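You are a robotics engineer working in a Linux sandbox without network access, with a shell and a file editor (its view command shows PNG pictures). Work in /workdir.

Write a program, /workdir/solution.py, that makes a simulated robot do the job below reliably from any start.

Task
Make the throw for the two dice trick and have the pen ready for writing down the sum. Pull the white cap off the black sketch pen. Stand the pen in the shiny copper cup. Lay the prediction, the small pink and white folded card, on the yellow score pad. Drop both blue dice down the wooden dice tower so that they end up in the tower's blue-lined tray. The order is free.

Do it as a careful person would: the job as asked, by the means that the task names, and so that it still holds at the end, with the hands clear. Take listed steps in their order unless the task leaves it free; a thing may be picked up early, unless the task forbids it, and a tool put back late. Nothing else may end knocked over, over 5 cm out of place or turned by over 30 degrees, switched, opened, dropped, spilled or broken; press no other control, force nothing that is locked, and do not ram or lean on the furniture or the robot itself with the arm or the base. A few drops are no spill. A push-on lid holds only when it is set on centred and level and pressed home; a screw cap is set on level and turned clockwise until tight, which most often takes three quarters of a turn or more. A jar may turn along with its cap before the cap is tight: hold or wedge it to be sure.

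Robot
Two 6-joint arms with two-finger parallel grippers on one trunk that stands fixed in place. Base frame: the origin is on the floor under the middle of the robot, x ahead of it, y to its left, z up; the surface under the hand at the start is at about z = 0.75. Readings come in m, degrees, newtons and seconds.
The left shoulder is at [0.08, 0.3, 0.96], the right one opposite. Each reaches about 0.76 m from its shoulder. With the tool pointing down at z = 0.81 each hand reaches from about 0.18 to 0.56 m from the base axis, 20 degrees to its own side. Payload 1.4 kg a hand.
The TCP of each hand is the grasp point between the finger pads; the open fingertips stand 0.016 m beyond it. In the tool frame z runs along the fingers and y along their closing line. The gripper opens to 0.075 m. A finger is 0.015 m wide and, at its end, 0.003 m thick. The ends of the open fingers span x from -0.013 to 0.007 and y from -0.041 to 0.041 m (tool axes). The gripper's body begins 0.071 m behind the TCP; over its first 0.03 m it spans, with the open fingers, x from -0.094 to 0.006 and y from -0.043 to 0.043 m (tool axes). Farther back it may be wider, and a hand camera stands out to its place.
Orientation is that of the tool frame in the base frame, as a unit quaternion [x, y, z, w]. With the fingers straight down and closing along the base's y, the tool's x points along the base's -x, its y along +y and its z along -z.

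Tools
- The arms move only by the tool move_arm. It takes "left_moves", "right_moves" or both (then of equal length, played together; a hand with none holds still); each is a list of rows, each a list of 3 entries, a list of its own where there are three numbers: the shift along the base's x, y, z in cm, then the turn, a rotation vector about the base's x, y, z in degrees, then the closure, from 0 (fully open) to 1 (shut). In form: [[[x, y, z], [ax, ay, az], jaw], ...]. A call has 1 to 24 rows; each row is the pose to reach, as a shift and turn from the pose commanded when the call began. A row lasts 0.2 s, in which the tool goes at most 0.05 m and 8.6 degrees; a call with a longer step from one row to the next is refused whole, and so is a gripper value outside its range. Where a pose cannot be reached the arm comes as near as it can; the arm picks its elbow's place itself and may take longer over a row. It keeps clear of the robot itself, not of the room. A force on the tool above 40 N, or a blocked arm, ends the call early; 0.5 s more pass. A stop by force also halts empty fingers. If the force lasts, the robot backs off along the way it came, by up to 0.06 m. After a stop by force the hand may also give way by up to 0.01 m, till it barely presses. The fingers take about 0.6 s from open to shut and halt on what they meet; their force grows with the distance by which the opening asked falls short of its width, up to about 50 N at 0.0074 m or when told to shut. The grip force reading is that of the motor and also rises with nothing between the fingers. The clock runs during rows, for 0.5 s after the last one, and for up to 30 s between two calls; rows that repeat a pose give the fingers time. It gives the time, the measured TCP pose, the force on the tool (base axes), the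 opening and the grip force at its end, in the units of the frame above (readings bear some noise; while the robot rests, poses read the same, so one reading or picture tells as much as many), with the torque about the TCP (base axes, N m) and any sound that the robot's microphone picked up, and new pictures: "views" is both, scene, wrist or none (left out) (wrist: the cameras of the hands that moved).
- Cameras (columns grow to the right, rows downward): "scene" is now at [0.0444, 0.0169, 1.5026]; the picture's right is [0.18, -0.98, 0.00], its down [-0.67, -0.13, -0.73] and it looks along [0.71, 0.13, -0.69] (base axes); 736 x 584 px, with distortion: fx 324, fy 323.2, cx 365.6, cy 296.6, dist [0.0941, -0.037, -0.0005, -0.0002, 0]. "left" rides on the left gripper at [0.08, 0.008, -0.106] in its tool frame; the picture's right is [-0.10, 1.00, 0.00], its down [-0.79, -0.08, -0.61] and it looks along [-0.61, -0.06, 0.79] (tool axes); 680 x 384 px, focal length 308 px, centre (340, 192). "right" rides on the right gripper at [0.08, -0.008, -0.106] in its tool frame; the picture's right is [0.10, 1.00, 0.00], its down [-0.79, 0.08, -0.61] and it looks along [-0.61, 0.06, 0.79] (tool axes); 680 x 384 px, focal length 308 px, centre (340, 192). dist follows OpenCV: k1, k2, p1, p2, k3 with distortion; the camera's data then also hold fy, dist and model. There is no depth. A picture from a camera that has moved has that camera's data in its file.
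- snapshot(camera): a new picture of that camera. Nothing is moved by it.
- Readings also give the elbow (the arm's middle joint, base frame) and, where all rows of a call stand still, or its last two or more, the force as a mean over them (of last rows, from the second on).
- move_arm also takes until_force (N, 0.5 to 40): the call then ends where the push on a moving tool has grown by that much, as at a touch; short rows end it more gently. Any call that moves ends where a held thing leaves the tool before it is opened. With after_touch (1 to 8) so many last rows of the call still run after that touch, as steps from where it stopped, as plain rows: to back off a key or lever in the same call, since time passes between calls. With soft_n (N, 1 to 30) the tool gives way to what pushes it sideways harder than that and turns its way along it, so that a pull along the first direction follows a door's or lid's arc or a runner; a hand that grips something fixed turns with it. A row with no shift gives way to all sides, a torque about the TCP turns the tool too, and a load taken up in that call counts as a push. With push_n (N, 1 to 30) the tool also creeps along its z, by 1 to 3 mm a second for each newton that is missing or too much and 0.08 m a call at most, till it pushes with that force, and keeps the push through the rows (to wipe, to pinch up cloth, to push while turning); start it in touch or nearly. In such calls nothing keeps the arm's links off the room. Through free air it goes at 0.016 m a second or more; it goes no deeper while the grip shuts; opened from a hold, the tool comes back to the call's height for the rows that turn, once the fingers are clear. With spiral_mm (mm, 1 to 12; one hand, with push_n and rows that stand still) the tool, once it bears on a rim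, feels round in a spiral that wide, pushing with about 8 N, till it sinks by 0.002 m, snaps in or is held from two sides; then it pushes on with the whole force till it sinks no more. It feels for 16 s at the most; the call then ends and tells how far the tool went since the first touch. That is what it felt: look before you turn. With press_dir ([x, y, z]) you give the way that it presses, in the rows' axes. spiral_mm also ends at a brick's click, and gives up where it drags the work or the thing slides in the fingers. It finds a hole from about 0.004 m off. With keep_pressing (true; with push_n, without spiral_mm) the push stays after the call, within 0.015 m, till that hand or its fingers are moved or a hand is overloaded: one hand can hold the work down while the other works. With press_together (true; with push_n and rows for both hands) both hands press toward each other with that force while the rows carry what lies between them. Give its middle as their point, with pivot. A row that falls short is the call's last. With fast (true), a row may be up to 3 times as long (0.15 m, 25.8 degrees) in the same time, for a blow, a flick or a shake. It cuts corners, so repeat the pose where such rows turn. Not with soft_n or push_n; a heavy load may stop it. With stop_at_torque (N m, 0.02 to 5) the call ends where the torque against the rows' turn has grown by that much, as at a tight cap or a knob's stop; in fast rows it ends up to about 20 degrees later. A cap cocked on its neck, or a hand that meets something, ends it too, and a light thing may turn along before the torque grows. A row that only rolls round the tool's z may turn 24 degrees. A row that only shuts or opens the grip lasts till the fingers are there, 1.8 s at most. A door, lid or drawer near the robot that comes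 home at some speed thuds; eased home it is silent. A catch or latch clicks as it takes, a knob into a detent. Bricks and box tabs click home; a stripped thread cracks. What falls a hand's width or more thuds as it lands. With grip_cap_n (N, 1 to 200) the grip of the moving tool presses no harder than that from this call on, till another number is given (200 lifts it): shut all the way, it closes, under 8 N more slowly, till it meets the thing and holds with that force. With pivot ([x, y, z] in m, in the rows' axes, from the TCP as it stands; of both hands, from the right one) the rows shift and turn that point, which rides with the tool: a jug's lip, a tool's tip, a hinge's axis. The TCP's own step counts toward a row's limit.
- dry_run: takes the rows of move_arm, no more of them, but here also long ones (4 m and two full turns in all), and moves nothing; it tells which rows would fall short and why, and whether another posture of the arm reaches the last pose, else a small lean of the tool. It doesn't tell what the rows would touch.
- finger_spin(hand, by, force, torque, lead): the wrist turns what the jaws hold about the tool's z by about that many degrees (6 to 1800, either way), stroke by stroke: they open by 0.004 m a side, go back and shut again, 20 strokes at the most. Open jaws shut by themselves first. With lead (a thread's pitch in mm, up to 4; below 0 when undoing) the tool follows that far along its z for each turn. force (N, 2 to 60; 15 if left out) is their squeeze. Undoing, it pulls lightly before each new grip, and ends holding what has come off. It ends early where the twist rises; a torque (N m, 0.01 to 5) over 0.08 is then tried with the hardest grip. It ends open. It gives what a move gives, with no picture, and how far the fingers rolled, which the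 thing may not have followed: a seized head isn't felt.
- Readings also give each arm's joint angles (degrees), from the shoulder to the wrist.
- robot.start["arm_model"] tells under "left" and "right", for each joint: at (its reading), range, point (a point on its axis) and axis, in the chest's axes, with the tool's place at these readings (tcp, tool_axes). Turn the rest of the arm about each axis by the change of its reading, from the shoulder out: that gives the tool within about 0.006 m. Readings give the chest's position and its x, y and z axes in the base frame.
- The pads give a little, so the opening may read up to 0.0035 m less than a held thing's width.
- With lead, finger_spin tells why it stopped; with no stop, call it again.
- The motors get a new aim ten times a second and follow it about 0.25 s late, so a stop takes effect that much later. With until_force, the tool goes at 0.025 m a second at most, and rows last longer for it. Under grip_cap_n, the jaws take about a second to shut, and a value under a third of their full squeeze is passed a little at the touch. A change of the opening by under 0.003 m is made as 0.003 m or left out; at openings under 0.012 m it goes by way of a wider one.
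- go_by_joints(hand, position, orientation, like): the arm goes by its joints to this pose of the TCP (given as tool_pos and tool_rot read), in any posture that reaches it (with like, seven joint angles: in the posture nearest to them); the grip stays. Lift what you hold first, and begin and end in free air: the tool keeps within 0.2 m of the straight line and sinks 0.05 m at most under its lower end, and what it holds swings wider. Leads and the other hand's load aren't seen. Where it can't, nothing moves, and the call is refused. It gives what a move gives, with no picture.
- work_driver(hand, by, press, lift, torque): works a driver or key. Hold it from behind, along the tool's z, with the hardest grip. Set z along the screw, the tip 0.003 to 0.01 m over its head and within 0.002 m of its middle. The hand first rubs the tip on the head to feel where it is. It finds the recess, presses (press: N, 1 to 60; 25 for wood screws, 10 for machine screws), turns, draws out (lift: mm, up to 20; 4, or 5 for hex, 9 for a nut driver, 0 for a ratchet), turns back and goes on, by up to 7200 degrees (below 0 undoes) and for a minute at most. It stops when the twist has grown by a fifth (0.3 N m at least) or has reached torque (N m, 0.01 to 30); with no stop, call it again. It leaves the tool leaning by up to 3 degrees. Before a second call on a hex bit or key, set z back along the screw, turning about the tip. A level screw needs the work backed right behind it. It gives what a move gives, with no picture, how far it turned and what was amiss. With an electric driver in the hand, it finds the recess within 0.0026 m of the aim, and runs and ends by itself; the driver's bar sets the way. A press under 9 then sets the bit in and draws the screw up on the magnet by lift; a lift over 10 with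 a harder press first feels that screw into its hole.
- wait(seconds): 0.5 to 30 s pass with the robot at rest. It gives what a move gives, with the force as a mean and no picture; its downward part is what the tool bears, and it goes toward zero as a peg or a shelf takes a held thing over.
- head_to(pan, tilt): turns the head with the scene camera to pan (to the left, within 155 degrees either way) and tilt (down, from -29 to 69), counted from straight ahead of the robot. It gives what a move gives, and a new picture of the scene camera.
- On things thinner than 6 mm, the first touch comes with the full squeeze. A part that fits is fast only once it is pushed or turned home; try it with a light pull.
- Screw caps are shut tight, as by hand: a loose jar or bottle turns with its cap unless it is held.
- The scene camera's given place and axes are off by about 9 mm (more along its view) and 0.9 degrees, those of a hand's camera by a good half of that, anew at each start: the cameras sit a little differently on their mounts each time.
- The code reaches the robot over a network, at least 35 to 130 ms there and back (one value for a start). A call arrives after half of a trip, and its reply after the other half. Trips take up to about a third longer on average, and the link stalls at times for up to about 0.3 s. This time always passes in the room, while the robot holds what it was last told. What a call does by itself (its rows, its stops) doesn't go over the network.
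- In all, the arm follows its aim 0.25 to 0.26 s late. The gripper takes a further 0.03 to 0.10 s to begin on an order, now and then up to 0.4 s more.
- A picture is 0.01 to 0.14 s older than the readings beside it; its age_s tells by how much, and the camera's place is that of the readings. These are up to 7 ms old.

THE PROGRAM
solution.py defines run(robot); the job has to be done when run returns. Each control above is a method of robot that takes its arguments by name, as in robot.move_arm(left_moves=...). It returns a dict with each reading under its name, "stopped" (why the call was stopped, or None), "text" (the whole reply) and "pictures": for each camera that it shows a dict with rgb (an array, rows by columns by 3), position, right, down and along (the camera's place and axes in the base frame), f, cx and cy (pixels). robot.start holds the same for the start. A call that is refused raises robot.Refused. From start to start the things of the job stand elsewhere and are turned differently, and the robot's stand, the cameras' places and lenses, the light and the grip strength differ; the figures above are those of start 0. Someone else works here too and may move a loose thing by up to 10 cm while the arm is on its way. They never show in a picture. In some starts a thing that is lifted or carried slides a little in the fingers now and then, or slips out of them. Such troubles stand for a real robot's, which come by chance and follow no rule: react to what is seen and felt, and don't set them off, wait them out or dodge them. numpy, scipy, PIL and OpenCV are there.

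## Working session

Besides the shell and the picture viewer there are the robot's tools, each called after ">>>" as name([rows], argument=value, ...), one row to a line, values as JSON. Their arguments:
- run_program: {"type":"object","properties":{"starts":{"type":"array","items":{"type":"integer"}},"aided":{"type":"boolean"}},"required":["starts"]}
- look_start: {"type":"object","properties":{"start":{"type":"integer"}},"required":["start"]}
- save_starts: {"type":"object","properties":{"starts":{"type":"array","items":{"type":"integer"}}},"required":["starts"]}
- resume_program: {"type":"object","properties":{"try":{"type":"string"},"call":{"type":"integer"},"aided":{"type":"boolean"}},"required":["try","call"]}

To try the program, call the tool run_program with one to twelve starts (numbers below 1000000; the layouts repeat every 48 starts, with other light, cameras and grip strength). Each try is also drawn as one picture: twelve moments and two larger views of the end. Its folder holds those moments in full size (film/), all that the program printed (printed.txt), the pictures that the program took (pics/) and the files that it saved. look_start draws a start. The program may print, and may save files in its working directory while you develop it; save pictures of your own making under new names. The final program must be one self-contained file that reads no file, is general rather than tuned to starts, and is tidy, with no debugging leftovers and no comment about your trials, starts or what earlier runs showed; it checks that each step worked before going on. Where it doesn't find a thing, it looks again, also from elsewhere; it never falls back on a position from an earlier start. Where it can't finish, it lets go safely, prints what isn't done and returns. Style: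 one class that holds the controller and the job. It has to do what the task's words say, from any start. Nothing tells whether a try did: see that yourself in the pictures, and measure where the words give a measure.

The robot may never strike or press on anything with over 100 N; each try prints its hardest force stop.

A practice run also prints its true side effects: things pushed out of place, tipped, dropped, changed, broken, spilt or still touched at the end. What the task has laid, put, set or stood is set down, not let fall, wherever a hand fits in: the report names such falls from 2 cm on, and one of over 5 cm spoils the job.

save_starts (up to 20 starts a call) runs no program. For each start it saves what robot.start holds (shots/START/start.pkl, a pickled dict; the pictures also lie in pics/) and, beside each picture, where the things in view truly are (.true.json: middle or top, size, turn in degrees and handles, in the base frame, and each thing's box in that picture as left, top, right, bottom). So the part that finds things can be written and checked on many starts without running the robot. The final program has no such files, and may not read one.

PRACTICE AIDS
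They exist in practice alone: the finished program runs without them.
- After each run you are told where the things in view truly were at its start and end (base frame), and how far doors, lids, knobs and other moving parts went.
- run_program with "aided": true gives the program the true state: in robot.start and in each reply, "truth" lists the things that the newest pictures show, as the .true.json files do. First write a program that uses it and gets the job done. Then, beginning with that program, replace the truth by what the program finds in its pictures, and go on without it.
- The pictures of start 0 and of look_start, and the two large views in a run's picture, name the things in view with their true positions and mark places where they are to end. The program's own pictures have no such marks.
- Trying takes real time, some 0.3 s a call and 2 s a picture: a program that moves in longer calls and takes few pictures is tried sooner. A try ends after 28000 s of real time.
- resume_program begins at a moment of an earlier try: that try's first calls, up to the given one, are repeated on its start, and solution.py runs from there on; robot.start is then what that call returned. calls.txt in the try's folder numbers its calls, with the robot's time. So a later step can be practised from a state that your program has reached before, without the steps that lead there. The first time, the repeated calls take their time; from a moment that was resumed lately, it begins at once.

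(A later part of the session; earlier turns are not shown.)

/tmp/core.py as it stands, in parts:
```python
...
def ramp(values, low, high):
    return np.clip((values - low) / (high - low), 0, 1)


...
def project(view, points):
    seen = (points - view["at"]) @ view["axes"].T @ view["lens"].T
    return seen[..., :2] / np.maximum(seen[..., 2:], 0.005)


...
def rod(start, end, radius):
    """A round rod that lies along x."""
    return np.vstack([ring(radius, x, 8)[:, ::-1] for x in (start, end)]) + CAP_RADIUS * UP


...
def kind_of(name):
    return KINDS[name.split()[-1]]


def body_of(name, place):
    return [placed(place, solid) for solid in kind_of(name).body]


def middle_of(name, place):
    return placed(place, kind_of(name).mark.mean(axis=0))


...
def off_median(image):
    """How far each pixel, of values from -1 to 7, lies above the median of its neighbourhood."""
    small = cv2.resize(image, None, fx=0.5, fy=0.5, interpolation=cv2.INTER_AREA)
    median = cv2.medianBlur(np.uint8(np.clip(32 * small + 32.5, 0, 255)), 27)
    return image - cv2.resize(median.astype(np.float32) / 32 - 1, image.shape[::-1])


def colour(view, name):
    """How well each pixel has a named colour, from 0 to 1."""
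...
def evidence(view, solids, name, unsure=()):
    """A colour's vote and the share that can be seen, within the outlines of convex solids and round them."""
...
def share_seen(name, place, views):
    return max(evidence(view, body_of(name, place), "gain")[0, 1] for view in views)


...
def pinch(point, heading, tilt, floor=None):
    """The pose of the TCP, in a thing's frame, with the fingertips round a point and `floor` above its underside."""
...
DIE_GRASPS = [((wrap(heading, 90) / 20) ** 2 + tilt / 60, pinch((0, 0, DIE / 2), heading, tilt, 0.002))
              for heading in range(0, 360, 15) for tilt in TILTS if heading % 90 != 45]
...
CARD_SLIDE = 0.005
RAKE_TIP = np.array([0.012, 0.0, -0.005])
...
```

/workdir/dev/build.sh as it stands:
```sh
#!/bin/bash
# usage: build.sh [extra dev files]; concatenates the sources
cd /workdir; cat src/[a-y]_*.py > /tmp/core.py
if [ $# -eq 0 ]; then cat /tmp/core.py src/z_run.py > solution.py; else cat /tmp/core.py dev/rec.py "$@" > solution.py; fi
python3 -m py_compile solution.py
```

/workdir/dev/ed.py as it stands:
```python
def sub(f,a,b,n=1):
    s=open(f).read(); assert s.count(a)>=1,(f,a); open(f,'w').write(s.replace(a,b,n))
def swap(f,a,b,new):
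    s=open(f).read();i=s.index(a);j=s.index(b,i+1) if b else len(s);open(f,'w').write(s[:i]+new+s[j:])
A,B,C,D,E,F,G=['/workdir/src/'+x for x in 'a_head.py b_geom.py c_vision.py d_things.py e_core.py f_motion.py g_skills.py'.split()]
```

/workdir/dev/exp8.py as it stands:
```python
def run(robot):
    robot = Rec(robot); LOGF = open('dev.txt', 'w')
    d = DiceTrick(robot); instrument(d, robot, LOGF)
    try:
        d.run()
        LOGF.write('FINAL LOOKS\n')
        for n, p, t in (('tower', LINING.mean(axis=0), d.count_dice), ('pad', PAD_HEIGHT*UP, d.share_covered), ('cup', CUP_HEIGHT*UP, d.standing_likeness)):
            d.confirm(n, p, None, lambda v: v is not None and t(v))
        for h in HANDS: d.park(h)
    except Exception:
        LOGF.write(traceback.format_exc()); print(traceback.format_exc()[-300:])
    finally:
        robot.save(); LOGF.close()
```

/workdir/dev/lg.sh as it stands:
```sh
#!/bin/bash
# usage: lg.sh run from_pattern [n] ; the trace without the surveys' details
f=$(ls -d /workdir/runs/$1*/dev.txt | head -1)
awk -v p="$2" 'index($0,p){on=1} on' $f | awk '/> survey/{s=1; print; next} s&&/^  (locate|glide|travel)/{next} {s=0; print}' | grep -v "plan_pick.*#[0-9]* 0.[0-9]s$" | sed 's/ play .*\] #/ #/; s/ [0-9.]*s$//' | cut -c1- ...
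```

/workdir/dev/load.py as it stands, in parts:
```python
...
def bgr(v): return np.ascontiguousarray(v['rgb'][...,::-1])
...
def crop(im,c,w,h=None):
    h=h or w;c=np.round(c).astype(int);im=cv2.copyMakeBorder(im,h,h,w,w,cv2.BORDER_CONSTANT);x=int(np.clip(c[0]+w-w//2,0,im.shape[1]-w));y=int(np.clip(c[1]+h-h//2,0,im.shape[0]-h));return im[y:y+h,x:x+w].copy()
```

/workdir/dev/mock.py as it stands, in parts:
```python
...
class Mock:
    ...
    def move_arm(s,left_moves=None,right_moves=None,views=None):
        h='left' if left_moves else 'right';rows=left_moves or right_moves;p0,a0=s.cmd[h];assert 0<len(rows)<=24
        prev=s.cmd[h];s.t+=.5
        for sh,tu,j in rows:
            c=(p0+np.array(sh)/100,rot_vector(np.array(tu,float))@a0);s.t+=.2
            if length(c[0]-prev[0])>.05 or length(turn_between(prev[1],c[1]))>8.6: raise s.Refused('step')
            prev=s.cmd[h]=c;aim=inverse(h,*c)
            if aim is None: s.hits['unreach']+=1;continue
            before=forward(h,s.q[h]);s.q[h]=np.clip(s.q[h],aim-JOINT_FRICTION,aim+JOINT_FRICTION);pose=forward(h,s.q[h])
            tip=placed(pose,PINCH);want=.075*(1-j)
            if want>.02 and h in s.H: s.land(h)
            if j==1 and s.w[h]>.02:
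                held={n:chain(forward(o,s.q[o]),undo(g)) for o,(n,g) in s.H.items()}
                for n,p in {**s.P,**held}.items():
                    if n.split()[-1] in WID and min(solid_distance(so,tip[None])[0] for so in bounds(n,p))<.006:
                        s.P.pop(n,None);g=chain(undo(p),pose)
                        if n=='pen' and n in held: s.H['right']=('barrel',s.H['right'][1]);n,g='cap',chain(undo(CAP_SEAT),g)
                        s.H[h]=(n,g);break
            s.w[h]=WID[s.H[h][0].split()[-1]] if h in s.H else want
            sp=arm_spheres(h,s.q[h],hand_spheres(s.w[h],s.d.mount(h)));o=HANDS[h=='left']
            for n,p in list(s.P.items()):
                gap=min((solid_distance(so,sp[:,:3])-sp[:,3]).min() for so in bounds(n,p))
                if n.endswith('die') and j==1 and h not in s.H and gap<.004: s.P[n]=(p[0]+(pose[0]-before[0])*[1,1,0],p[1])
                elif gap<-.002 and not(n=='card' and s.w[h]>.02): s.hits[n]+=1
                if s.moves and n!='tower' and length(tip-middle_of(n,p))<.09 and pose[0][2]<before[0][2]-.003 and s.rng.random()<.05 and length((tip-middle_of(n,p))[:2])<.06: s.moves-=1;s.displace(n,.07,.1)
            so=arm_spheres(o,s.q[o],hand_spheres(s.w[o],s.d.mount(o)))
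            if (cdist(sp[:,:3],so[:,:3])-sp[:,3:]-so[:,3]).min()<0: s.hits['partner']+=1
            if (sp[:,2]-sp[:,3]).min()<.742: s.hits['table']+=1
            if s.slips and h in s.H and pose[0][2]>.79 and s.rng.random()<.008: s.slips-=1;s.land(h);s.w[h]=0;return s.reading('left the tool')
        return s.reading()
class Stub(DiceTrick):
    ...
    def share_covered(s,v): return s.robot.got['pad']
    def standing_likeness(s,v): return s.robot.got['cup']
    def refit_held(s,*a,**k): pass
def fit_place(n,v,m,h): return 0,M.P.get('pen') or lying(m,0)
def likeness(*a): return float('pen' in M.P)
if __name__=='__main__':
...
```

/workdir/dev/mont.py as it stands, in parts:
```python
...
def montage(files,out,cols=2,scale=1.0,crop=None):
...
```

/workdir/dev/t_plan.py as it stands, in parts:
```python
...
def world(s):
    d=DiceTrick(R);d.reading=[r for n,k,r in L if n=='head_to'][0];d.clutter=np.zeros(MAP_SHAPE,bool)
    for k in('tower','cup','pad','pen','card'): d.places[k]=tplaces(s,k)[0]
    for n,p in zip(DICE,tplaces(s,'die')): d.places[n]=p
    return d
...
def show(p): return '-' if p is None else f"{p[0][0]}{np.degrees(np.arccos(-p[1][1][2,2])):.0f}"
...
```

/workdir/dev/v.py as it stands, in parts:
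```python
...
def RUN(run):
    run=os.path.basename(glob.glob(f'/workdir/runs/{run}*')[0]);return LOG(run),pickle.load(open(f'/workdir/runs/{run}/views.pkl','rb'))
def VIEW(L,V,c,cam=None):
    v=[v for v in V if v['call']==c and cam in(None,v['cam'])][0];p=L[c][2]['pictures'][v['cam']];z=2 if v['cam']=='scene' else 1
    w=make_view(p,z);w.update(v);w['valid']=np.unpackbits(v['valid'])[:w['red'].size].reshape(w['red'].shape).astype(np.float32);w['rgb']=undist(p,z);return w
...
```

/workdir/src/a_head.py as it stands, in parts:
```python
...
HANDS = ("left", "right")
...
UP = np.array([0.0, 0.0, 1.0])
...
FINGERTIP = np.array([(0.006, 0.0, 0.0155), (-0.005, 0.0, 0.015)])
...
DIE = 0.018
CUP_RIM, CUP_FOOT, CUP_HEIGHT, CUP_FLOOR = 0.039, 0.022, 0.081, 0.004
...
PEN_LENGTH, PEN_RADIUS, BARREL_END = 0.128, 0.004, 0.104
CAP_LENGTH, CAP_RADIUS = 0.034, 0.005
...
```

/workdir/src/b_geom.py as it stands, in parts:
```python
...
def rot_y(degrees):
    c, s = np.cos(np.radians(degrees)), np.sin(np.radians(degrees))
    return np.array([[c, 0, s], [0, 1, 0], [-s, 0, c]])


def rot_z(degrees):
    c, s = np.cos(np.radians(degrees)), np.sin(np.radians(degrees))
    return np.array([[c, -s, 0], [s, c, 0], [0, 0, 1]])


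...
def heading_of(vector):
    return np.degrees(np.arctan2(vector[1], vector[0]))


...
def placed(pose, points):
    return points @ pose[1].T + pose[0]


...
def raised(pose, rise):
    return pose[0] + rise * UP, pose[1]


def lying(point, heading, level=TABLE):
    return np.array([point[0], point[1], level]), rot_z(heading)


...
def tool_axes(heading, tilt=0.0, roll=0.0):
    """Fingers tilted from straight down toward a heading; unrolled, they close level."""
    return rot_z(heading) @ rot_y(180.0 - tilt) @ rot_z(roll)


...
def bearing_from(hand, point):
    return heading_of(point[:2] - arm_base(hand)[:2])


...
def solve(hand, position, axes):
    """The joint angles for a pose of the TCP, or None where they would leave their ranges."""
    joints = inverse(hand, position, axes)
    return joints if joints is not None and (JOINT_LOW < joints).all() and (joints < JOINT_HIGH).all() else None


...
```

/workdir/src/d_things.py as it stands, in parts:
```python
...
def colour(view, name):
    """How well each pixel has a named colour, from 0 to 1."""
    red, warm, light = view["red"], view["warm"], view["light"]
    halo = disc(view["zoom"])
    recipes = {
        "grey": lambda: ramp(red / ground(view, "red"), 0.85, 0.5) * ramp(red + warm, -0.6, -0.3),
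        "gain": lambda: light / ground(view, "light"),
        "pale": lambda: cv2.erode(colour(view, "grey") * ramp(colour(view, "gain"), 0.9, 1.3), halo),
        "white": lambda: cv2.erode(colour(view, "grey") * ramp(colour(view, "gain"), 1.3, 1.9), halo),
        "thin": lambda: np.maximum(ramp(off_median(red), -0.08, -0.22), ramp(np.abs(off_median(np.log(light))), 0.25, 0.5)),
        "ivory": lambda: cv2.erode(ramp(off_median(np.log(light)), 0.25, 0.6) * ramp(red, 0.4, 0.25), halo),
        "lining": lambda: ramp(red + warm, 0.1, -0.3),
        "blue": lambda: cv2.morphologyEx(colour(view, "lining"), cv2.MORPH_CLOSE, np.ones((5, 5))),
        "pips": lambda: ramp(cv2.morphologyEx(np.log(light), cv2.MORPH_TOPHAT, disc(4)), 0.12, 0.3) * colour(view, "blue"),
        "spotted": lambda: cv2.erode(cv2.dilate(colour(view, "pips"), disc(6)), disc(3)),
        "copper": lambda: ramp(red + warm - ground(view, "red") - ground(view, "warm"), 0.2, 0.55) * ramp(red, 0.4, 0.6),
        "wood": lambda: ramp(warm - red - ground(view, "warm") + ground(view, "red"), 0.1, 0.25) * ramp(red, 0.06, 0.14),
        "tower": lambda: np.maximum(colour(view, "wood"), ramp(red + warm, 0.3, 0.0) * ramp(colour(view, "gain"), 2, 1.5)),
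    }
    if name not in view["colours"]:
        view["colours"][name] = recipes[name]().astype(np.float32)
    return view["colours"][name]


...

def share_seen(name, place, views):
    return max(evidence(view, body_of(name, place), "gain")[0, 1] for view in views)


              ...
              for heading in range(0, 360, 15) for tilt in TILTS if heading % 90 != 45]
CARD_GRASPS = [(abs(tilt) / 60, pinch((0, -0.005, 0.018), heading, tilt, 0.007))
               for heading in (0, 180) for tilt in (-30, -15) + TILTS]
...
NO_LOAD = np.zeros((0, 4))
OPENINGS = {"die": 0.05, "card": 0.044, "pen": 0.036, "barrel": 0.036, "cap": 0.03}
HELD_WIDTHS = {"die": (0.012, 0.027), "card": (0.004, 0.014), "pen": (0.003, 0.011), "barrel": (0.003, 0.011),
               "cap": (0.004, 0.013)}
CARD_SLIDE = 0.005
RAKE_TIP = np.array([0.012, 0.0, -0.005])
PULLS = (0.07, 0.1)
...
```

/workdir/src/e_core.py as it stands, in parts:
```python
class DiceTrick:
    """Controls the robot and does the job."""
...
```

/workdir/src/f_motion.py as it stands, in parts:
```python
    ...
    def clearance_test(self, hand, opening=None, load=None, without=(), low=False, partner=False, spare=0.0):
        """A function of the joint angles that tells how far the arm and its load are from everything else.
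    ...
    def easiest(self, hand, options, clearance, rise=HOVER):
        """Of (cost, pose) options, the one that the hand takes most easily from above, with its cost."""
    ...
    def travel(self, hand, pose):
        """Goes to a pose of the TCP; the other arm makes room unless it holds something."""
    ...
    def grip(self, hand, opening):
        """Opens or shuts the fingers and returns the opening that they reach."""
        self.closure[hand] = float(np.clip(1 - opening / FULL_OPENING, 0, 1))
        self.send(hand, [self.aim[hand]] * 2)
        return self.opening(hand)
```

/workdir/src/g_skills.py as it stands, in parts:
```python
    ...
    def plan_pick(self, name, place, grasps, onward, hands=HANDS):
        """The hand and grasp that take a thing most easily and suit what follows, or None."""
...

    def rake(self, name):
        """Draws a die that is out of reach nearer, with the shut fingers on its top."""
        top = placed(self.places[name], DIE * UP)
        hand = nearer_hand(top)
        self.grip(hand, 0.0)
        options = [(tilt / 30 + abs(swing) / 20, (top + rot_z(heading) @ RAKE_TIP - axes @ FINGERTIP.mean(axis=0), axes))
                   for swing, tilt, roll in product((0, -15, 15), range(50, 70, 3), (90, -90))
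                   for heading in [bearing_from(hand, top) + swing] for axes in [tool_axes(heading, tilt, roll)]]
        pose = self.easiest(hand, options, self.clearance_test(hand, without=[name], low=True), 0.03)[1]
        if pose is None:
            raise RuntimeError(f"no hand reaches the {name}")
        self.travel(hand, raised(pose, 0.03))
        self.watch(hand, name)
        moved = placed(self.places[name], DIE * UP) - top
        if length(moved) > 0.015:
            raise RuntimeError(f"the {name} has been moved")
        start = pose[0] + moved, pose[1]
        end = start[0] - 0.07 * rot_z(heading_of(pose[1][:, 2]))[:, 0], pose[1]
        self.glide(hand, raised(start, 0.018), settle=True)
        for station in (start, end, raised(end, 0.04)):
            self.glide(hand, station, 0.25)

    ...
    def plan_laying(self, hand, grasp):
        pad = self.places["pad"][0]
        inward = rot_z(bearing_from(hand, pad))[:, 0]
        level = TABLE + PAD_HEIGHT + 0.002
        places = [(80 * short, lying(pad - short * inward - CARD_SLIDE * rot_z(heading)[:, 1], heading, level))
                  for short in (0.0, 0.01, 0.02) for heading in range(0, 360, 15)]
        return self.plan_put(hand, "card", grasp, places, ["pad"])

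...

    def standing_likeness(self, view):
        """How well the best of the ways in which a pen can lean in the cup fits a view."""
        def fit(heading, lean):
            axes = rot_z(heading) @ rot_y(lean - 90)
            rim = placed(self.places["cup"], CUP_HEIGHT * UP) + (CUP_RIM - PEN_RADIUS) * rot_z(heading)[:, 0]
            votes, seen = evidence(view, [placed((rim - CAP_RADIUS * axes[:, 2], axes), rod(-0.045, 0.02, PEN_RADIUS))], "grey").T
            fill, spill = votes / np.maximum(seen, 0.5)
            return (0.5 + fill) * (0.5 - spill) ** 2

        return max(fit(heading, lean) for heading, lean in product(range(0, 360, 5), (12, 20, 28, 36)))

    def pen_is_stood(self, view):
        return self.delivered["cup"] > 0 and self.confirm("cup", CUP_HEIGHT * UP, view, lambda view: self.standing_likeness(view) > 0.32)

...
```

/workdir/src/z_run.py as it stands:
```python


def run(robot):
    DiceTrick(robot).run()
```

```bash
cd /workdir; python3 - <<'E'
exec(open('/workdir/dev/ed.py').read())
swap(G,"    def rake(","        self.travel(hand, raised(pose, 0.03))",'''    def plan_rake(self, hand, name):
        top = placed(self.places[name], DIE * UP)
        options = [(tilt / 30 + abs(swing) / 20, (top + rot_z(heading) @ RAKE_TIP - axes @ FINGERTIP.mean(axis=0), axes))
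                   for swing, tilt, roll in product((0, -15, 15, -30, 30), range(47, 75, 3), (90, -90))
                   for heading in [bearing_from(hand, top) + swing] for axes in [tool_axes(heading, tilt, roll)]]
        return self.easiest(hand, options, self.clearance_test(hand, 0.0, without=[name], low=True), 0.03)

    def rake(self, name):
        """Draws a die that is out of reach nearer, with the shut fingers on its top."""
        top = placed(self.places[name], DIE * UP)
        _, pose, hand = min(((*self.plan_rake(hand, name), hand) for hand in HANDS), key=first)
        if pose is None:
            raise RuntimeError(f"no hand reaches the {name}")
        self.grip(hand, 0.0)
''')
E
cat > /tmp/a.py <<'E'
exec(open('/workdir/dev/t_plan.py').read().split("if __name__=='__main__':\n  for s in range(20)")[0])
d=world(0);d.places={}
for r in np.arange(.69,.80,.01):
    d.places['first die']=lying((.06+r,.3),0);c,p=d.plan_rake('left','first die')
    print(round(r,2),show(d.plan_pick('first die',d.places['first die'],DIE_GRASPS,lambda *_:(0,0))),None if p is None else (round(c,1),np.degrees(np.arccos(-p[1][2,2])).round(),solve('left',*p).round()))
E
export OMP_NUM_THREADS=1 OPENBLAS_NUM_THREADS=1; python3 /tmp/a.py; python3 dev/mock.py 18 19; sed -i 's/s.hits\[n\]+=1/s.hits[f"{n}#{len(s.log)}"]+=1/' dev/mock.py; python3 dev/mock.py 12 13 v > /tmp/m1; tail -1 /tmp/m1
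```

```text
0.69 l52 (np.float64(1.9), np.float64(47.0), array([  4.,  77.,  45.,  11.,  93., -87.]))
0.7 - (np.float64(2.2), np.float64(53.0), array([  4.,  78.,  49.,   0.,  94., -87.]))
0.71 - (np.float64(2.3), np.float64(56.0), array([  4.,  80.,  47.,  -3.,  94., -88.]))
0.72 - (np.float64(2.7), np.float64(59.0), array([  4.,  83.,  43.,  -5.,  94., -88.]))
0.73 - (np.float64(3.2), np.float64(62.0), array([  4.,  87.,  39.,  -7.,  94., -88.]))
0.74 - (np.float64(4.1), np.float64(62.0), array([  0.,  88.,  36.,  -5.,  77., -97.]))
0.75 - (np.float64(6.0), np.float64(68.0), array([  0.,  92.,  33., -12.,  76., -96.]))
0.76 - None
0.77 - None
0.78 - None
0.79 - None
0.8 - None
18 ok 305s  
12 ok 217s {'tower#2': 1} 
```

```bash
cd /workdir; dev/build.sh dev/exp8.py
```

```text
(no output)
```

>>> run_program(starts=[0,13,18,52], aided=true)

```text
start 0: the program ran to its end; ended at 604 s after 271 calls; force stops 0; side effects: none; picture: runs/018_start0/film.png
truly, at the start (base frame, m): black sketch pen middle [0.445, 0.144, 0.755], turned -85.0 degrees; copper cup top [0.396, 0.354, 0.754], turned -2.0 degrees; folded card middle [0.582, 0.338, 0.75], turned 8.0 degrees; score pad middle [0.733, 0.208, 0.754], turned -98.0 degrees; blue die middle [0.531, 0.08, 0.759], turned -82.0 degrees; dice tower middle [0.635, -0.199, 0.865], turned -105.0 degrees; blue die middle [0.721, 0.028, 0.759], turned 0.0 degrees; conjuring cup middle [0.396, 0.354, 0.79], turned -2.0 degrees; pen cap middle [0.44, 0.201, 0.755], turned -85.0 degrees; folded card leaf middle [0.583, 0.331, 0.764], turned to 0.3 degrees (shut -50.0, open 120.0); paper drawer middle [0.529, -0.5, 0.643], slid to 0.0 (shut 0.0, open 0.3); dice drawer middle [0.529, 0.6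, 0.643], slid to 0.0 (shut 0.0, open 0.3)
truly, at the end (base frame, m): black sketch pen middle [0.394, 0.354, 0.818], turned -99.0 degrees; copper cup top [0.396, 0.354, 0.754], turned -2.0 degrees; score pad middle [0.733, 0.208, 0.754], turned -98.0 degrees; blue die middle [0.537, -0.145, 0.765], turned 86.0 degrees; dice tower middle [0.635, -0.199, 0.865], turned -105.0 degrees; blue die middle [0.581, -0.176, 0.765], turned -171.0 degrees; conjuring cup middle [0.396, 0.354, 0.79], turned -2.0 degrees; dice tray middle [0.445, 0.785, 0.769], turned -88.0 degrees
truly, parts that move: folded card leaf turns from -50 (shut) to 120 (open) degrees: 0.3 at the start, 0.3 to 3 on the way, 0.9 at the end; paper drawer slides from 0 (shut) to 300 (open) mm: 0 at the start, 0 to 0 on the way, 0 at the end; dice drawer slides from 0 (shut) to 300 (open) mm: 0 at the start, 0 to 0 on the way, 0 at the end; card box tongue turns from 0 (shut) to 95 (open) degrees: -7 at the start, -7 to -7 on the way, -7 at the end; card box flap turns from 0 (shut) to 90 (open) degrees: 37 at the start, 37 to 37 on the way, 37 at the end; card box right tab turns from 90 (shut) to 95 (open) degrees: 80 at the start, 80 to 80 on the way, 80 at the end
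Setback: the barrel is nowhere to be seen
Setback: the barrel is not where it was seen
Done: both dice down the tower, into its tray
Done: the card on the pad
Done: the cap off the pen and the pen in the cup

start 13: the program ran to its end; ended at 501 s after 251 calls; force stops 0; side effects: none; picture: runs/018_start13/film.png
truly, at the start (base frame, m): black sketch pen middle [0.445, 0.044, 0.755], turned -85.0 degrees; copper cup top [0.359, 0.101, 0.754], turned -54.0 degrees; score pad middle [0.659, 0.034, 0.754], turned 6.0 degrees; blue die middle [0.599, -0.084, 0.759], turned 133.0 degrees; dice tower middle [0.615, -0.374, 0.865], turned -155.0 degrees; blue die middle [0.761, -0.121, 0.759], turned -137.0 degrees; conjuring cup middle [0.359, 0.101, 0.79], turned -54.0 degrees; pen cap middle [0.44, 0.101, 0.755], turned -85.0 degrees; folded card leaf middle [0.564, 0.168, 0.764], turned to 0.3 degrees (shut -50.0, open 120.0); dice drawer middle [0.529, 0.5, 0.643], slid to 0.0 (shut 0.0, open 0.3); white die middle [0.635, 0.595, 0.758], turned -40.0 degrees; paper drawer middle [0.529, -0.6, 0.643], slid to 0.0 (shut 0.0, open 0.3); dice tray middle [0.445, 0.685, 0.769], turned -88.0 degrees; white die middle [0.6, 0.65, 0.758], turned -78.0 degrees
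truly, at the end (base frame, m): black sketch pen middle [0.337, 0.092, 0.814], turned -139.0 degrees; copper cup top [0.359, 0.101, 0.754], turned -54.0 degrees; folded card middle [0.657, 0.032, 0.758], turned -31.0 degrees; score pad middle [0.659, 0.034, 0.754], turned 6.0 degrees; blue die middle [0.595, -0.257, 0.765], turned 130.0 degrees; dice tower middle [0.615, -0.374, 0.865], turned -155.0 degrees; blue die middle [0.593, -0.312, 0.765], turned -20.0 degrees; dice tray middle [0.445, 0.685, 0.769], turned -88.0 degrees
truly, parts that move: folded card leaf turns from -50 (shut) to 120 (open) degrees: 0.3 at the start, -0.1 to 2.5 on the way, 0.9 at the end; dice drawer slides from 0 (shut) to 300 (open) mm: 0 at the start, 0 to 0 on the way, 0 at the end; paper drawer slides from 0 (shut) to 300 (open) mm: 0 at the start, 0 to 0 on the way, 0 at the end; card box tongue turns from 0 (shut) to 95 (open) degrees: -7 at the start, -7 to -7 on the way, -7 at the end; card box flap turns from 0 (shut) to 90 (open) degrees: 37 at the start, 37 to 37 on the way, 37 at the end; card box right tab turns from 90 (shut) to 95 (open) degrees: 80 at the start, 80 to 80 on the way, 80 at the end
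Done: both dice down the tower, into its tray
Done: the card on the pad
Done: the cap off the pen and the pen in the cup

start 18: the program ran to its end; ended at 603 s after 264 calls; force stops 0; side effects: none; picture: runs/018_start18/film.png
truly, at the start (base frame, m): black sketch pen middle [0.445, 0.094, 0.755], turned -85.0 degrees; folded card middle [0.569, 0.329, 0.75], turned -149.0 degrees; score pad middle [0.609, 0.18, 0.754], turned -149.0 degrees; blue die middle [0.5, 0.002, 0.759], turned 143.0 degrees; dice tower middle [0.609, -0.184, 0.865], turned -78.0 degrees; blue die middle [0.711, -0.037, 0.759], turned 153.0 degrees; conjuring cup middle [0.415, 0.241, 0.79], turned 13.0 degrees; pen cap middle [0.44, 0.151, 0.755], turned -85.0 degrees; folded card leaf middle [0.566, 0.336, 0.764], turned to 0.3 degrees (shut -50.0, open 120.0); paper drawer middle [0.529, -0.55, 0.643], slid to 0.0 (shut 0.0, open 0.3); dice drawer middle [0.529, 0.55, 0.643], slid to 0.0 (shut 0.0, open 0.3); white die middle [0.635, 0.645, 0.758], turned -40.0 degrees
truly, at the end (base frame, m): black sketch pen middle [0.411, 0.239, 0.818], turned -124.0 degrees; copper cup top [0.415, 0.241, 0.754], turned 13.0 degrees; folded card middle [0.606, 0.186, 0.758], turned 129.0 degrees; score pad middle [0.609, 0.18, 0.754], turned -149.0 degrees; blue die middle [0.549, -0.198, 0.765], turned 67.0 degrees; dice tower middle [0.609, -0.184, 0.865], turned -78.0 degrees; blue die middle [0.566, -0.206, 0.765], turned 149.0 degrees; dice tray middle [0.445, 0.735, 0.769], turned -88.0 degrees; conjuring cup middle [0.415, 0.241, 0.79], turned 13.0 degrees
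truly, parts that move: folded card leaf turns from -50 (shut) to 120 (open) degrees: 0.3 at the start, 0.3 to 8.9 on the way, 0.4 at the end; paper drawer slides from 0 (shut) to 300 (open) mm: 0 at the start, 0 to 0 on the way, 0 at the end; dice drawer slides from 0 (shut) to 300 (open) mm: 0 at the start, 0 to 0 on the way, 0 at the end; number nine tile turns from 0 (shut) to 118 (open) degrees: -0 at the start, -0 to -0 on the way, -0 at the end; number eight tile turns from 0 (shut) to 118 (open) degrees: -0 at the start, -0 to -0 on the way, -0 at the end; card box tongue turns from 0 (shut) to 95 (open) degrees: -7 at the start, -7 to -7 on the way, -7 at the end; card box flap turns from 0 (shut) to 90 (open) degrees: 37 at the start, 37 to 37 on the way, 37 at the end; card box right tab turns from 90 (shut) to 95 (open) degrees: 80 at the start, 80 to 80 on the way, 80 at the end
Setback: the barrel is nowhere to be seen
Setback: the barrel is nowhere to be seen
Done: both dice down the tower, into its tray
Done: the card on the pad
NOT done: the cap off the pen and the pen in the cup

start 52: the program ran to its end; ended at 457 s after 206 calls; force stops 0; side effects: none; picture: runs/018_start52/film.png
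truly, at the start (base frame, m): black sketch pen middle [0.345, 0.144, 0.755], turned -85.0 degrees; copper cup top [0.365, 0.37, 0.754], turned -45.0 degrees; folded card middle [0.444, 0.37, 0.75], turned 93.0 degrees; score pad middle [0.63, 0.17, 0.754], turned -108.0 degrees; blue die middle [0.494, -0.049, 0.759], turned -162.0 degrees; dice tower middle [0.566, -0.239, 0.865], turned -38.0 degrees; blue die middle [0.514, 0.031, 0.759], turned 93.0 degrees; conjuring cup middle [0.365, 0.37, 0.79], turned -45.0 degrees; folded card leaf middle [0.451, 0.371, 0.764], turned to 0.3 degrees (shut -50.0, open 120.0); pen cap middle [0.34, 0.201, 0.755], turned -85.0 degrees; paper drawer middle [0.429, -0.5, 0.643], slid to 0.0 (shut 0.0, open 0.3); card box tongue middle [0.794, -0.186, 0.769], turned to -7.0 degrees (shut 0.0, open 95.0); card box flap middle [0.793, -0.185, 0.758], turned to 37.0 degrees (shut 0.0, open 90.0)
truly, at the end (base frame, m): black sketch pen middle [0.359, 0.363, 0.818], turned -100.0 degrees; copper cup top [0.363, 0.369, 0.754], turned -45.0 degrees; folded card middle [0.607, 0.171, 0.758], turned 102.0 degrees; score pad middle [0.63, 0.17, 0.754], turned -108.0 degrees; blue die middle [0.498, -0.31, 0.765], turned -124.0 degrees; dice tower middle [0.566, -0.239, 0.865], turned -38.0 degrees; blue die middle [0.53, -0.259, 0.765], turned 37.0 degrees; conjuring cup middle [0.363, 0.369, 0.79], turned -45.0 degrees; dice tray middle [0.345, 0.785, 0.769], turned -88.0 degrees; coin middle [0.46, -0.75, 0.751], turned -90.0 degrees; dice drawer middle [0.429, 0.6, 0.643], slid to 0.0 (shut 0.0, open 0.3); paper drawer middle [0.429, -0.5, 0.643], slid to 0.0 (shut 0.0, open 0.3); coin middle [0.485, -0.722, 0.751], turned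 -10.0 degrees; coin middle [0.472, -0.782, 0.751], turned -50.0 degrees; white die middle [0.5, 0.75, 0.758], turned -78.0 degrees; white die middle [0.535, 0.695, 0.758], turned -40.0 degrees
truly, parts that move: folded card leaf turns from -50 (shut) to 120 (open) degrees: 0.3 at the start, -12 to 4.1 on the way, -2.4 at the end; paper drawer slides from 0 (shut) to 300 (open) mm: 0 at the start, 0 to 0 on the way, 0 at the end; card box tongue turns from 0 (shut) to 95 (open) degrees: -7 at the start, -7 to -7 on the way, -7 at the end; card box flap turns from 0 (shut) to 90 (open) degrees: 37 at the start, 37 to 37 on the way, 37 at the end; dice drawer slides from 0 (shut) to 300 (open) mm: 0 at the start, 0 to 0 on the way, 0 at the end; card box right tab turns from 90 (shut) to 95 (open) degrees: 80 at the start, 80 to 80 on the way, 80 at the end; dice cage turns from 0 (shut) to 180 (open) degrees: 0 at the start, 0 to 0 on the way, 0 at the end
Setback: the card has been moved
Setback: the barrel is nowhere to be seen
Done: both dice down the tower, into its tray
Done: the card on the pad
Done: the cap off the pen and the pen in the cup
```

```bash
cd /workdir; for r in 018_start0 018_start13 018_start18 018_start52; do echo == $r; grep "count_dice\|share_cov\|standing" runs/$r/dev.txt | awk '{printf "%s:%s=%.2f ", substr($1,1,3),substr($2,5),$4}'; echo; done; dev/lg.sh 018_start52 "> lay_card" 60 | grep -v "hand_view" | head -50; python3 - <<'E'
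import pickle,numpy as np,time,os
for r in ('018_start0','018_start13','018_start18','018_start52'):
    W=np.array(pickle.load(open(f'runs/{r}/wall.pkl','rb')))
    print(r,time.strftime('%H:%M:%S',time.gmtime(W[0,0])),time.strftime('%H:%M:%S',time.gmtime(W[-1,1])),'in calls',(W[:,1]-W[:,0]).sum().round(),'between',(W[1:,0]-W[:-1,1]).sum().round(),os.path.getsize(f'runs/{r}/log.pkl')>>20)
E
df -h /workdir | tail -1
```

```text
== 018_start0
cou:113=2.00 cou:137=2.00 cou:166=2.00 sha:166=0.26 cou:226=2.00 sha:226=0.25 sta:226=0.19 sta:228=0.27 cou:248=2.00 sha:248=0.26 sta:248=0.19 sta:250=0.27 cou:260=2.00 sha:260=0.25 sta:260=0.18 sta:262=0.34 cou:265=2.00 sha:268=0.29 sta:270=0.28 
== 018_start13
cou:153=2.00 cou:186=2.00 sha:186=0.20 cou:243=2.00 sha:243=0.20 sta:243=0.52 cou:245=2.00 sha:248=0.25 sta:250=0.62 
== 018_start18
cou:93=2.00 cou:118=2.00 cou:148=2.00 sha:148=0.25 cou:209=2.00 sha:209=0.25 sta:209=0.24 sta:211=0.28 cou:231=2.00 sha:231=0.25 sta:231=0.25 sta:233=0.31 cou:253=2.00 sha:253=0.25 sta:253=0.26 sta:255=0.27 cou:258=2.00 sha:261=0.24 sta:263=0.19 
== 018_start52
cou:74=2.00 cou:84=2.00 cou:114=2.00 sha:114=0.19 cou:173=2.00 sha:173=0.19 sta:173=0.20 sta:175=0.18 cou:195=2.00 sha:195=0.19 sta:195=0.20 sta:197=0.32 cou:200=2.00 sha:203=0.24 sta:205=0.32 
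 > lay_card  #75
  > need pad card #75
  > inspect card #75
   travel left [403, 357, 895]h11t0 ->  err [1.7, 0.5, -0.2] F [-4.1, 0.3, -1.2] #75
   locate card [view76,view77]  -> True [432, 371, 750]h-98 q=0.83 #77
  > pick_up card [14] left [-6, -5, 22]h-180t30 #78
   grip left 0.044 -> 0.0439  #78
   travel left [428, 377, 822]h82t30 ->  err [-1.0, -0.5, 1.0] F [0.5, -0.1, 1.7] #79
   locate card [view80,view81] [0] -> True [428, 372, 750]h-86 q=0.84 #81
TROUBLE the card has been moved #81
 > clear_up  #82
 > survey  #83
 count_dice view84 -> 2  #84
 > lay_card  #85
  > need pad card #85
  > inspect card #85
   travel left [403, 358, 895]h11t0 ->  err [1.4, 1.2, 0.8] F [-5.1, -0.2, -0.2] #85
   locate card [view86,view87]  -> True [431, 371, 750]h-98 q=0.83 #87
  > pick_up card [14] left [-6, -5, 22]h-180t30 #88
   grip left 0.044 -> 0.0439  #88
   travel left [427, 378, 822]h82t30 ->  err [-2.3, -0.4, -0.2] F [3.4, 0.9, 0.3] #90
   locate card [view91,view92] [0] -> True [429, 372, 750]h-89 q=0.84 #92
   glide left [423, 377, 812]h-268t30 ->  err [-2.5, -0.4, -1.3] F [2.7, 2.1, -1.7] #93
   glide left [423, 377, 787]h-268t30 ->  err [-1.0, 0.1, 0.5] F [-2.4, -1.6, 2.1] #94
   locate card [view95,view96] [0] -> True [428, 373, 750]h-87 q=0.83 #96
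   > close_on left card [423, 377, 772]h-268t30 #97
    glide left [423, 377, 772]h-268t30 0.25 ->  err [-0.7, -0.3, 1.1] F [-2.0, -0.6, 2.4] #97
    grip left 0 -> 0.0112  #98
   glide left [423, 377, 822]h-268t30 ->  err [-0.4, -1.3, -1.7] F [-1.4, 0.5, -2.9] #99
  > bring_to left pad  #100
   travel left [598, 180, 832]h-255t30 ->  err [0.5, 1.3, 1.7] F [-4.5, 0.1, 0.7] #100
   locate pad [view101,view102] [0] -> True [607, 176, 750]h72 q=0.90 #102
   glide left [596, 179, 832]h-255t30 ->  err [-1.7, 0.4, -1.8] F [-1.3, 0.6, -1.1] #105
   glide left [596, 179, 794]h-255t30 ->  err [0.9, 1.3, 0.5] F [-6.1, 0.1, 0.6] #107
   locate pad [view108,view109] [0] -> True [604, 179, 750]h73 q=0.89 #109
  > release left [596, 179, 782]h-255t30 #110
   glide left [596, 179, 782]h-255t30 0.25 ->  err [1.1, -0.5, 4.7] F [-0.5, 0.3, 2.4] #110
   grip left 0.044 -> 0.0437  #111
   glide left [596, 179, 832]h-255t30 ->  err [-1.8, -0.6, -5.1] F [0.5, 1.1, -2.3] #112
 > survey  #113
 count_dice view114 -> 2  #114
 share_covered view114 -> 0.1883  #114
 > stand_pen  #115
  > find_pen  #115
   > need cup pen #115
   > inspect pen #115
    travel left [300, 159, 891]h-29t0 ->  err [-0.5, 1.1, -0.3] F [0.1, 1.6, 0.1] #115
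    locate pen [view116,view117]  -> True [336, 81, 750]h94 q=0.72 #117
  > pick_up pen [[0.25,[19, 0, 14]h0t35],[0,[18, 0, 14]h0t40],[0.4,[17, 0, 13]h0t48]] right [18, 0, 14]h0t40 #118
   grip right 0.036 -> 0.036  #118
018_start0 03:14:23 03:29:27 in calls 787.0 between 116.0 97
018_start13 03:14:27 03:27:36 in calls 695.0 between 94.0 89
018_start18 03:14:27 03:29:40 in calls 798.0 between 114.0 92
018_start52 03:14:28 03:26:14 in calls 617.0 between 88.0 76
/dev/vda        252G  3.5G   78G   5% /
```

```bash
cd /workdir; cat > /tmp/a.py <<'E'
exec(open('/workdir/dev/v.py').read().split("if __name__")[0])
L,V=RUN('018_start52');ims=[]
for c,cc in ((86,91),(91,95),(95,95)):
    w=VIEW(L,V,c);P=[v for v in V if v['call']==cc][0]['places']['card'];w['places']={**w['places'],'card':P}
    vs=[w,VIEW(L,V,c+1)]
    for hs in ([-87],[93]):
        q,p=fit_place('card',vs,middle_of('card',P),hs);print(c,hs,round(q,2),p[0].round(3),heading_of(p[1][:,0]).round())
    ctr=project(w,middle_of('card',P))
    im=cv2.resize(bgr(w),None,fx=2.5,fy=2.5,interpolation=cv2.INTER_CUBIC);m=cv2.cvtColor(cv2.resize((colour(w,'pale')*255).astype(np.uint8),None,fx=2.5,fy=2.5),8)
    for pl,col in((P,(0,0,255)),(p,(0,255,0))):
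        for so in body_of('card',pl): cv2.polylines(m,[cv2.convexHull((project(w,so)*2.5).astype(np.int32))],True,col,1)
    ims+=[crop(im,ctr*2.5,340,300),crop(m,ctr*2.5,340,300)]
for r,c in(('018_start52',205),('018_start18',263),('018_start0',270),('018_start0',226),('018_start18',209),('018_start52',173)):
    L,V=RUN(r);w=VIEW(L,V,c);z=3 if w['cam']=='scene' else 2
    ims.append(crop(cv2.resize(bgr(w),None,fx=z,fy=z,interpolation=cv2.INTER_CUBIC),z*project(w,placed(w['places']['cup'],.08*UP)),340,300))
montage(ims,'view/a.png',4)
E
python3 /tmp/a.py
```

```text
86 [-87] 0.77 [0.431 0.371 0.75 ] -97.0
86 [93] 0.77 [0.43  0.371 0.75 ] 84.0
91 [-87] 0.82 [0.429 0.372 0.75 ] -88.0
91 [93] 0.83 [0.428 0.372 0.75 ] 92.0
95 [-87] 0.83 [0.428 0.373 0.75 ] -87.0
95 [93] 0.84 [0.428 0.373 0.75 ] 93.0
```

View /workdir/view/a.png

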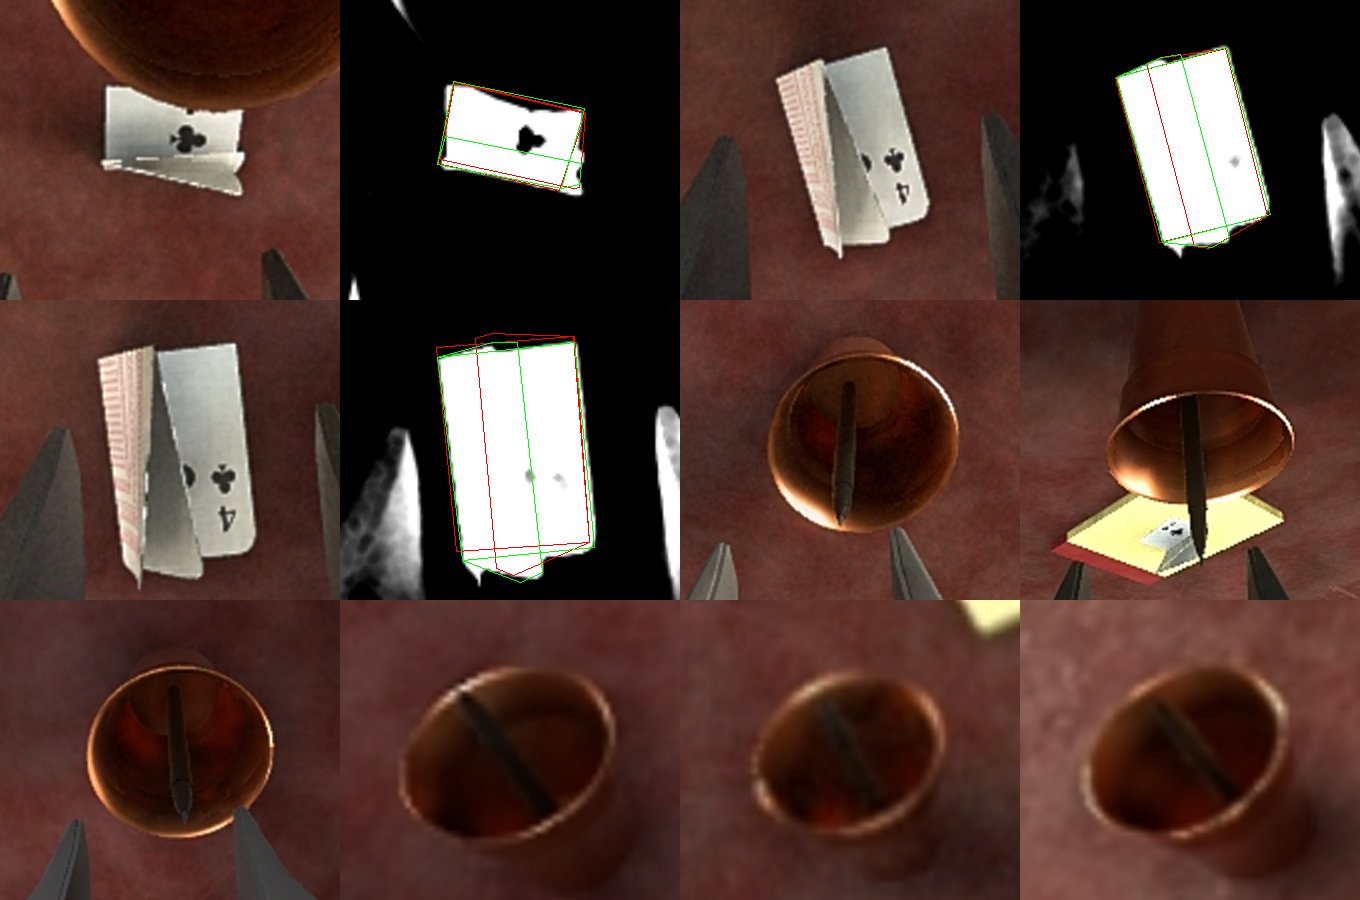

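```bash
cd /workdir; python3 - <<'E'
exec(open('/workdir/dev/ed.py').read())
sub(D,"pinch((0, -0.005, 0.018)","pinch((0, 0, 0.018)")
sub(D,'"card": 0.044,','"card": 0.048,')
sub(D,"CARD_SLIDE = 0.005\n","")
sub(G," - CARD_SLIDE * rot_z(heading)[:, 1]","")
sub(D,'''        "thin": lambda: np.maximum(ramp(off_median(red), -0.08, -0.22), ramp(''','''        "dull": lambda: ramp(off_median(red), -0.08, -0.22),
        "black": lambda: colour(view, "dull") * ramp(colour(view, "gain"), 1.6, 1.1),
        "thin": lambda: np.maximum(colour(view, "dull"), ramp(''')
swap(G,"    def standing_likeness","    def pen_is_stood",'''    def standing_likeness(self, view):
        """How well the best of the ways in which a pen can stand or lean in the cup fits a view."""
        def fit(heading, out, lean):
            axes = rot_z(heading) @ rot_y(lean - 90)
            at_rim = placed(self.places["cup"], CUP_HEIGHT * UP) + out * rot_z(heading)[:, 0] - CAP_RADIUS * axes[:, 2]
            return match(evidence(view, [placed((at_rim, axes), rod(-0.03, 0.03, PEN_RADIUS))], "black"))

        stances = [(out, 0) for out in (0.002, 0.006, 0.012)] + [(CUP_RIM - PEN_RADIUS, lean) for lean in (14, 24, 34)]
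        return max(fit(heading, *stance) for heading, stance in product(range(0, 360, 5), stances))

''')
swap(D,"def likeness(","def share_seen",'''def match(votes):
    """From 0 to 1: how well the evidence says that a colour fills an outline and ends at it."""
    fill, spill = votes[:, 0] / np.maximum(votes[:, 1], 0.5)
    return (0.5 + fill) * (0.5 - spill) ** 2


def likeness(name, place, views):
    unsure = body_of(name, place) if name == "cup" else []
    return sum(weight * match(sum(evidence(view, [placed(place, solid) for solid in solids], shade, unsure) for view in views))
               for solids, shade, weight in kind_of(name).parts)


''')
E
cat > dev/t_cup.py <<'E'
exec(open('/workdir/dev/v.py').read().split("if __name__")[0])
import re
for run in sys.argv[1:]:
    L,V=RUN(run);txt=open(glob.glob(f'runs/{run}*/dev.txt')[0]).read()
    class R: start=L[0][2]
    d=DiceTrick(R);T=[int(c) for c in re.findall(r'standing_likeness view(\d+)',txt)];T=T[:2]+T[-1:]
    Fs=[v['call'] for v in V if 'cup' in v['places'] and 'pad' in v['places'] and v['call']<T[0]-25 and not v['held']]
    def sc(c,f):
        w=VIEW(L,V,c);d.places=w['places'];return f(w)
    near=lambda c,n:[v for v in V if v['call']==c][0]['cam']!='scene' and share_seen(n,(w:=VIEW(L,V,c))['places'][n],[w])>.8
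    Fc=[c for c in Fs if near(c,'cup')][:5]+Fs[-1:]+Fs[5:6]
    t0=int(re.search(r'release left.*#(\d+)',txt[txt.index('bring_to left pad'):])[1]) if 'bring_to left pad' in txt else 999
    Fp=[c for c in Fs if c<t0 and near(c,'pad')][:4]+Fs[5:7]
    print(run,'pen',[round(float(sc(c,d.standing_likeness)),2) for c in T],'empty',[round(float(sc(c,d.standing_likeness)),2) for c in Fc],'bare pad',[round(sc(c,d.share_covered),3) for c in Fp])
E
python3 dev/t_cup.py 016_start1 016_start4 018_start0 018_start13 018_start18 018_start52
```

```text
016_start1 pen [0.42, 0.25, 0.25] empty [0.17, 0.1, 0.18, 0.24, 0.1, 0.33, 0.17] bare pad [0.0, 0.0, 0.0, 0.0, 0.0, 0.0]
016_start4 pen [0.44, 0.55, 0.55] empty [0.16, 0.15, 0.23, 0.16, 0.21, 0.39, 0.12] bare pad [0.0, 0.0, 0.0, 0.0, 0.0, 0.0]
018_start0 pen [0.7, 0.6, 0.54] empty [0.17, 0.12] bare pad [0.069, 0.039, 0.0, 0.024, 0.039, 0.0]
018_start13 pen [0.34, 0.52, 0.52] empty [0.32, 0.19, 0.12] bare pad [0.0, 0.0, 0.0, 0.0, 0.113, 0.0]
018_start18 pen [0.72, 0.67, 0.51] empty [0.05, 0.12] bare pad [0.237, 0.0, 0.0, 0.0, 0.004, 0.0]
018_start52 pen [0.62, 0.48, 0.52] empty [0.15, 0.11, 0.43, 0.12] bare pad [0.0, 0.0, 0.0, 0.0, 0.0, 0.0]
```

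```bash
cd /workdir; cat > /tmp/a.py <<'E'
exec(open('/workdir/dev/v.py').read().split("if __name__")[0])
import re
ims=[]
def add(L,V,c,n,col):
    w=VIEW(L,V,c);z=2 if w['cam']=='scene' else 1.3;ctr=z*project(w,middle_of(n,w['places'][n]));im=bgr(w)
    for so in body_of(n,w['places'][n]): cv2.polylines(im,[cv2.convexHull(project(w,so).astype(np.int32))],True,(0,255,0),1)
    ims.append(crop(cv2.resize(im,None,fx=z,fy=z,interpolation=cv2.INTER_CUBIC),ctr,220,200));cv2.putText(ims[-1],str(c),(5,15),0,.5,(0,255,255))
    if col: ims.append(crop(cv2.cvtColor(cv2.resize((colour(w,col)*w['valid']*255).astype(np.uint8),None,fx=z,fy=z),8),ctr,220,200))
for run in ('016_start1','016_start4','018_start13','018_start52','018_start18','018_start0'):
    L,V=RUN(run);txt=open(glob.glob(f'runs/{run}*/dev.txt')[0]).read()
    class R: start=L[0][2]
    d=DiceTrick(R);T=[int(c) for c in re.findall(r'standing_likeness view(\d+)',txt)];T=T[:2]
    Fs=[v['call'] for v in V if 'cup' in v['places'] and 'pad' in v['places'] and v['call']<T[0]-25 and not v['held']]
    def sc(c,f):
        w=VIEW(L,V,c);d.places=w['places'];return f(w)
    near=lambda c,n:[v for v in V if v['call']==c][0]['cam']!='scene' and share_seen(n,(w:=VIEW(L,V,c))['places'][n],[w])>.8
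    for c in T:
        if sc(c,d.standing_likeness)<.43: add(L,V,c,'cup','black')
    for c in [c for c in Fs if near(c,'cup')][:5]+Fs[-1:]:
        if sc(c,d.standing_likeness)>.3: add(L,V,c,'cup','black')
    if run>'018':
      for c in [c for c in Fs if near(c,'pad')][:4]+Fs[5:7]:
        if sc(c,d.share_covered)>.06 and c<100: add(L,V,c,'pad',None)
montage(ims,'view/a.png',6)
E
python3 /tmp/a.py
```

```text
(no output)
```

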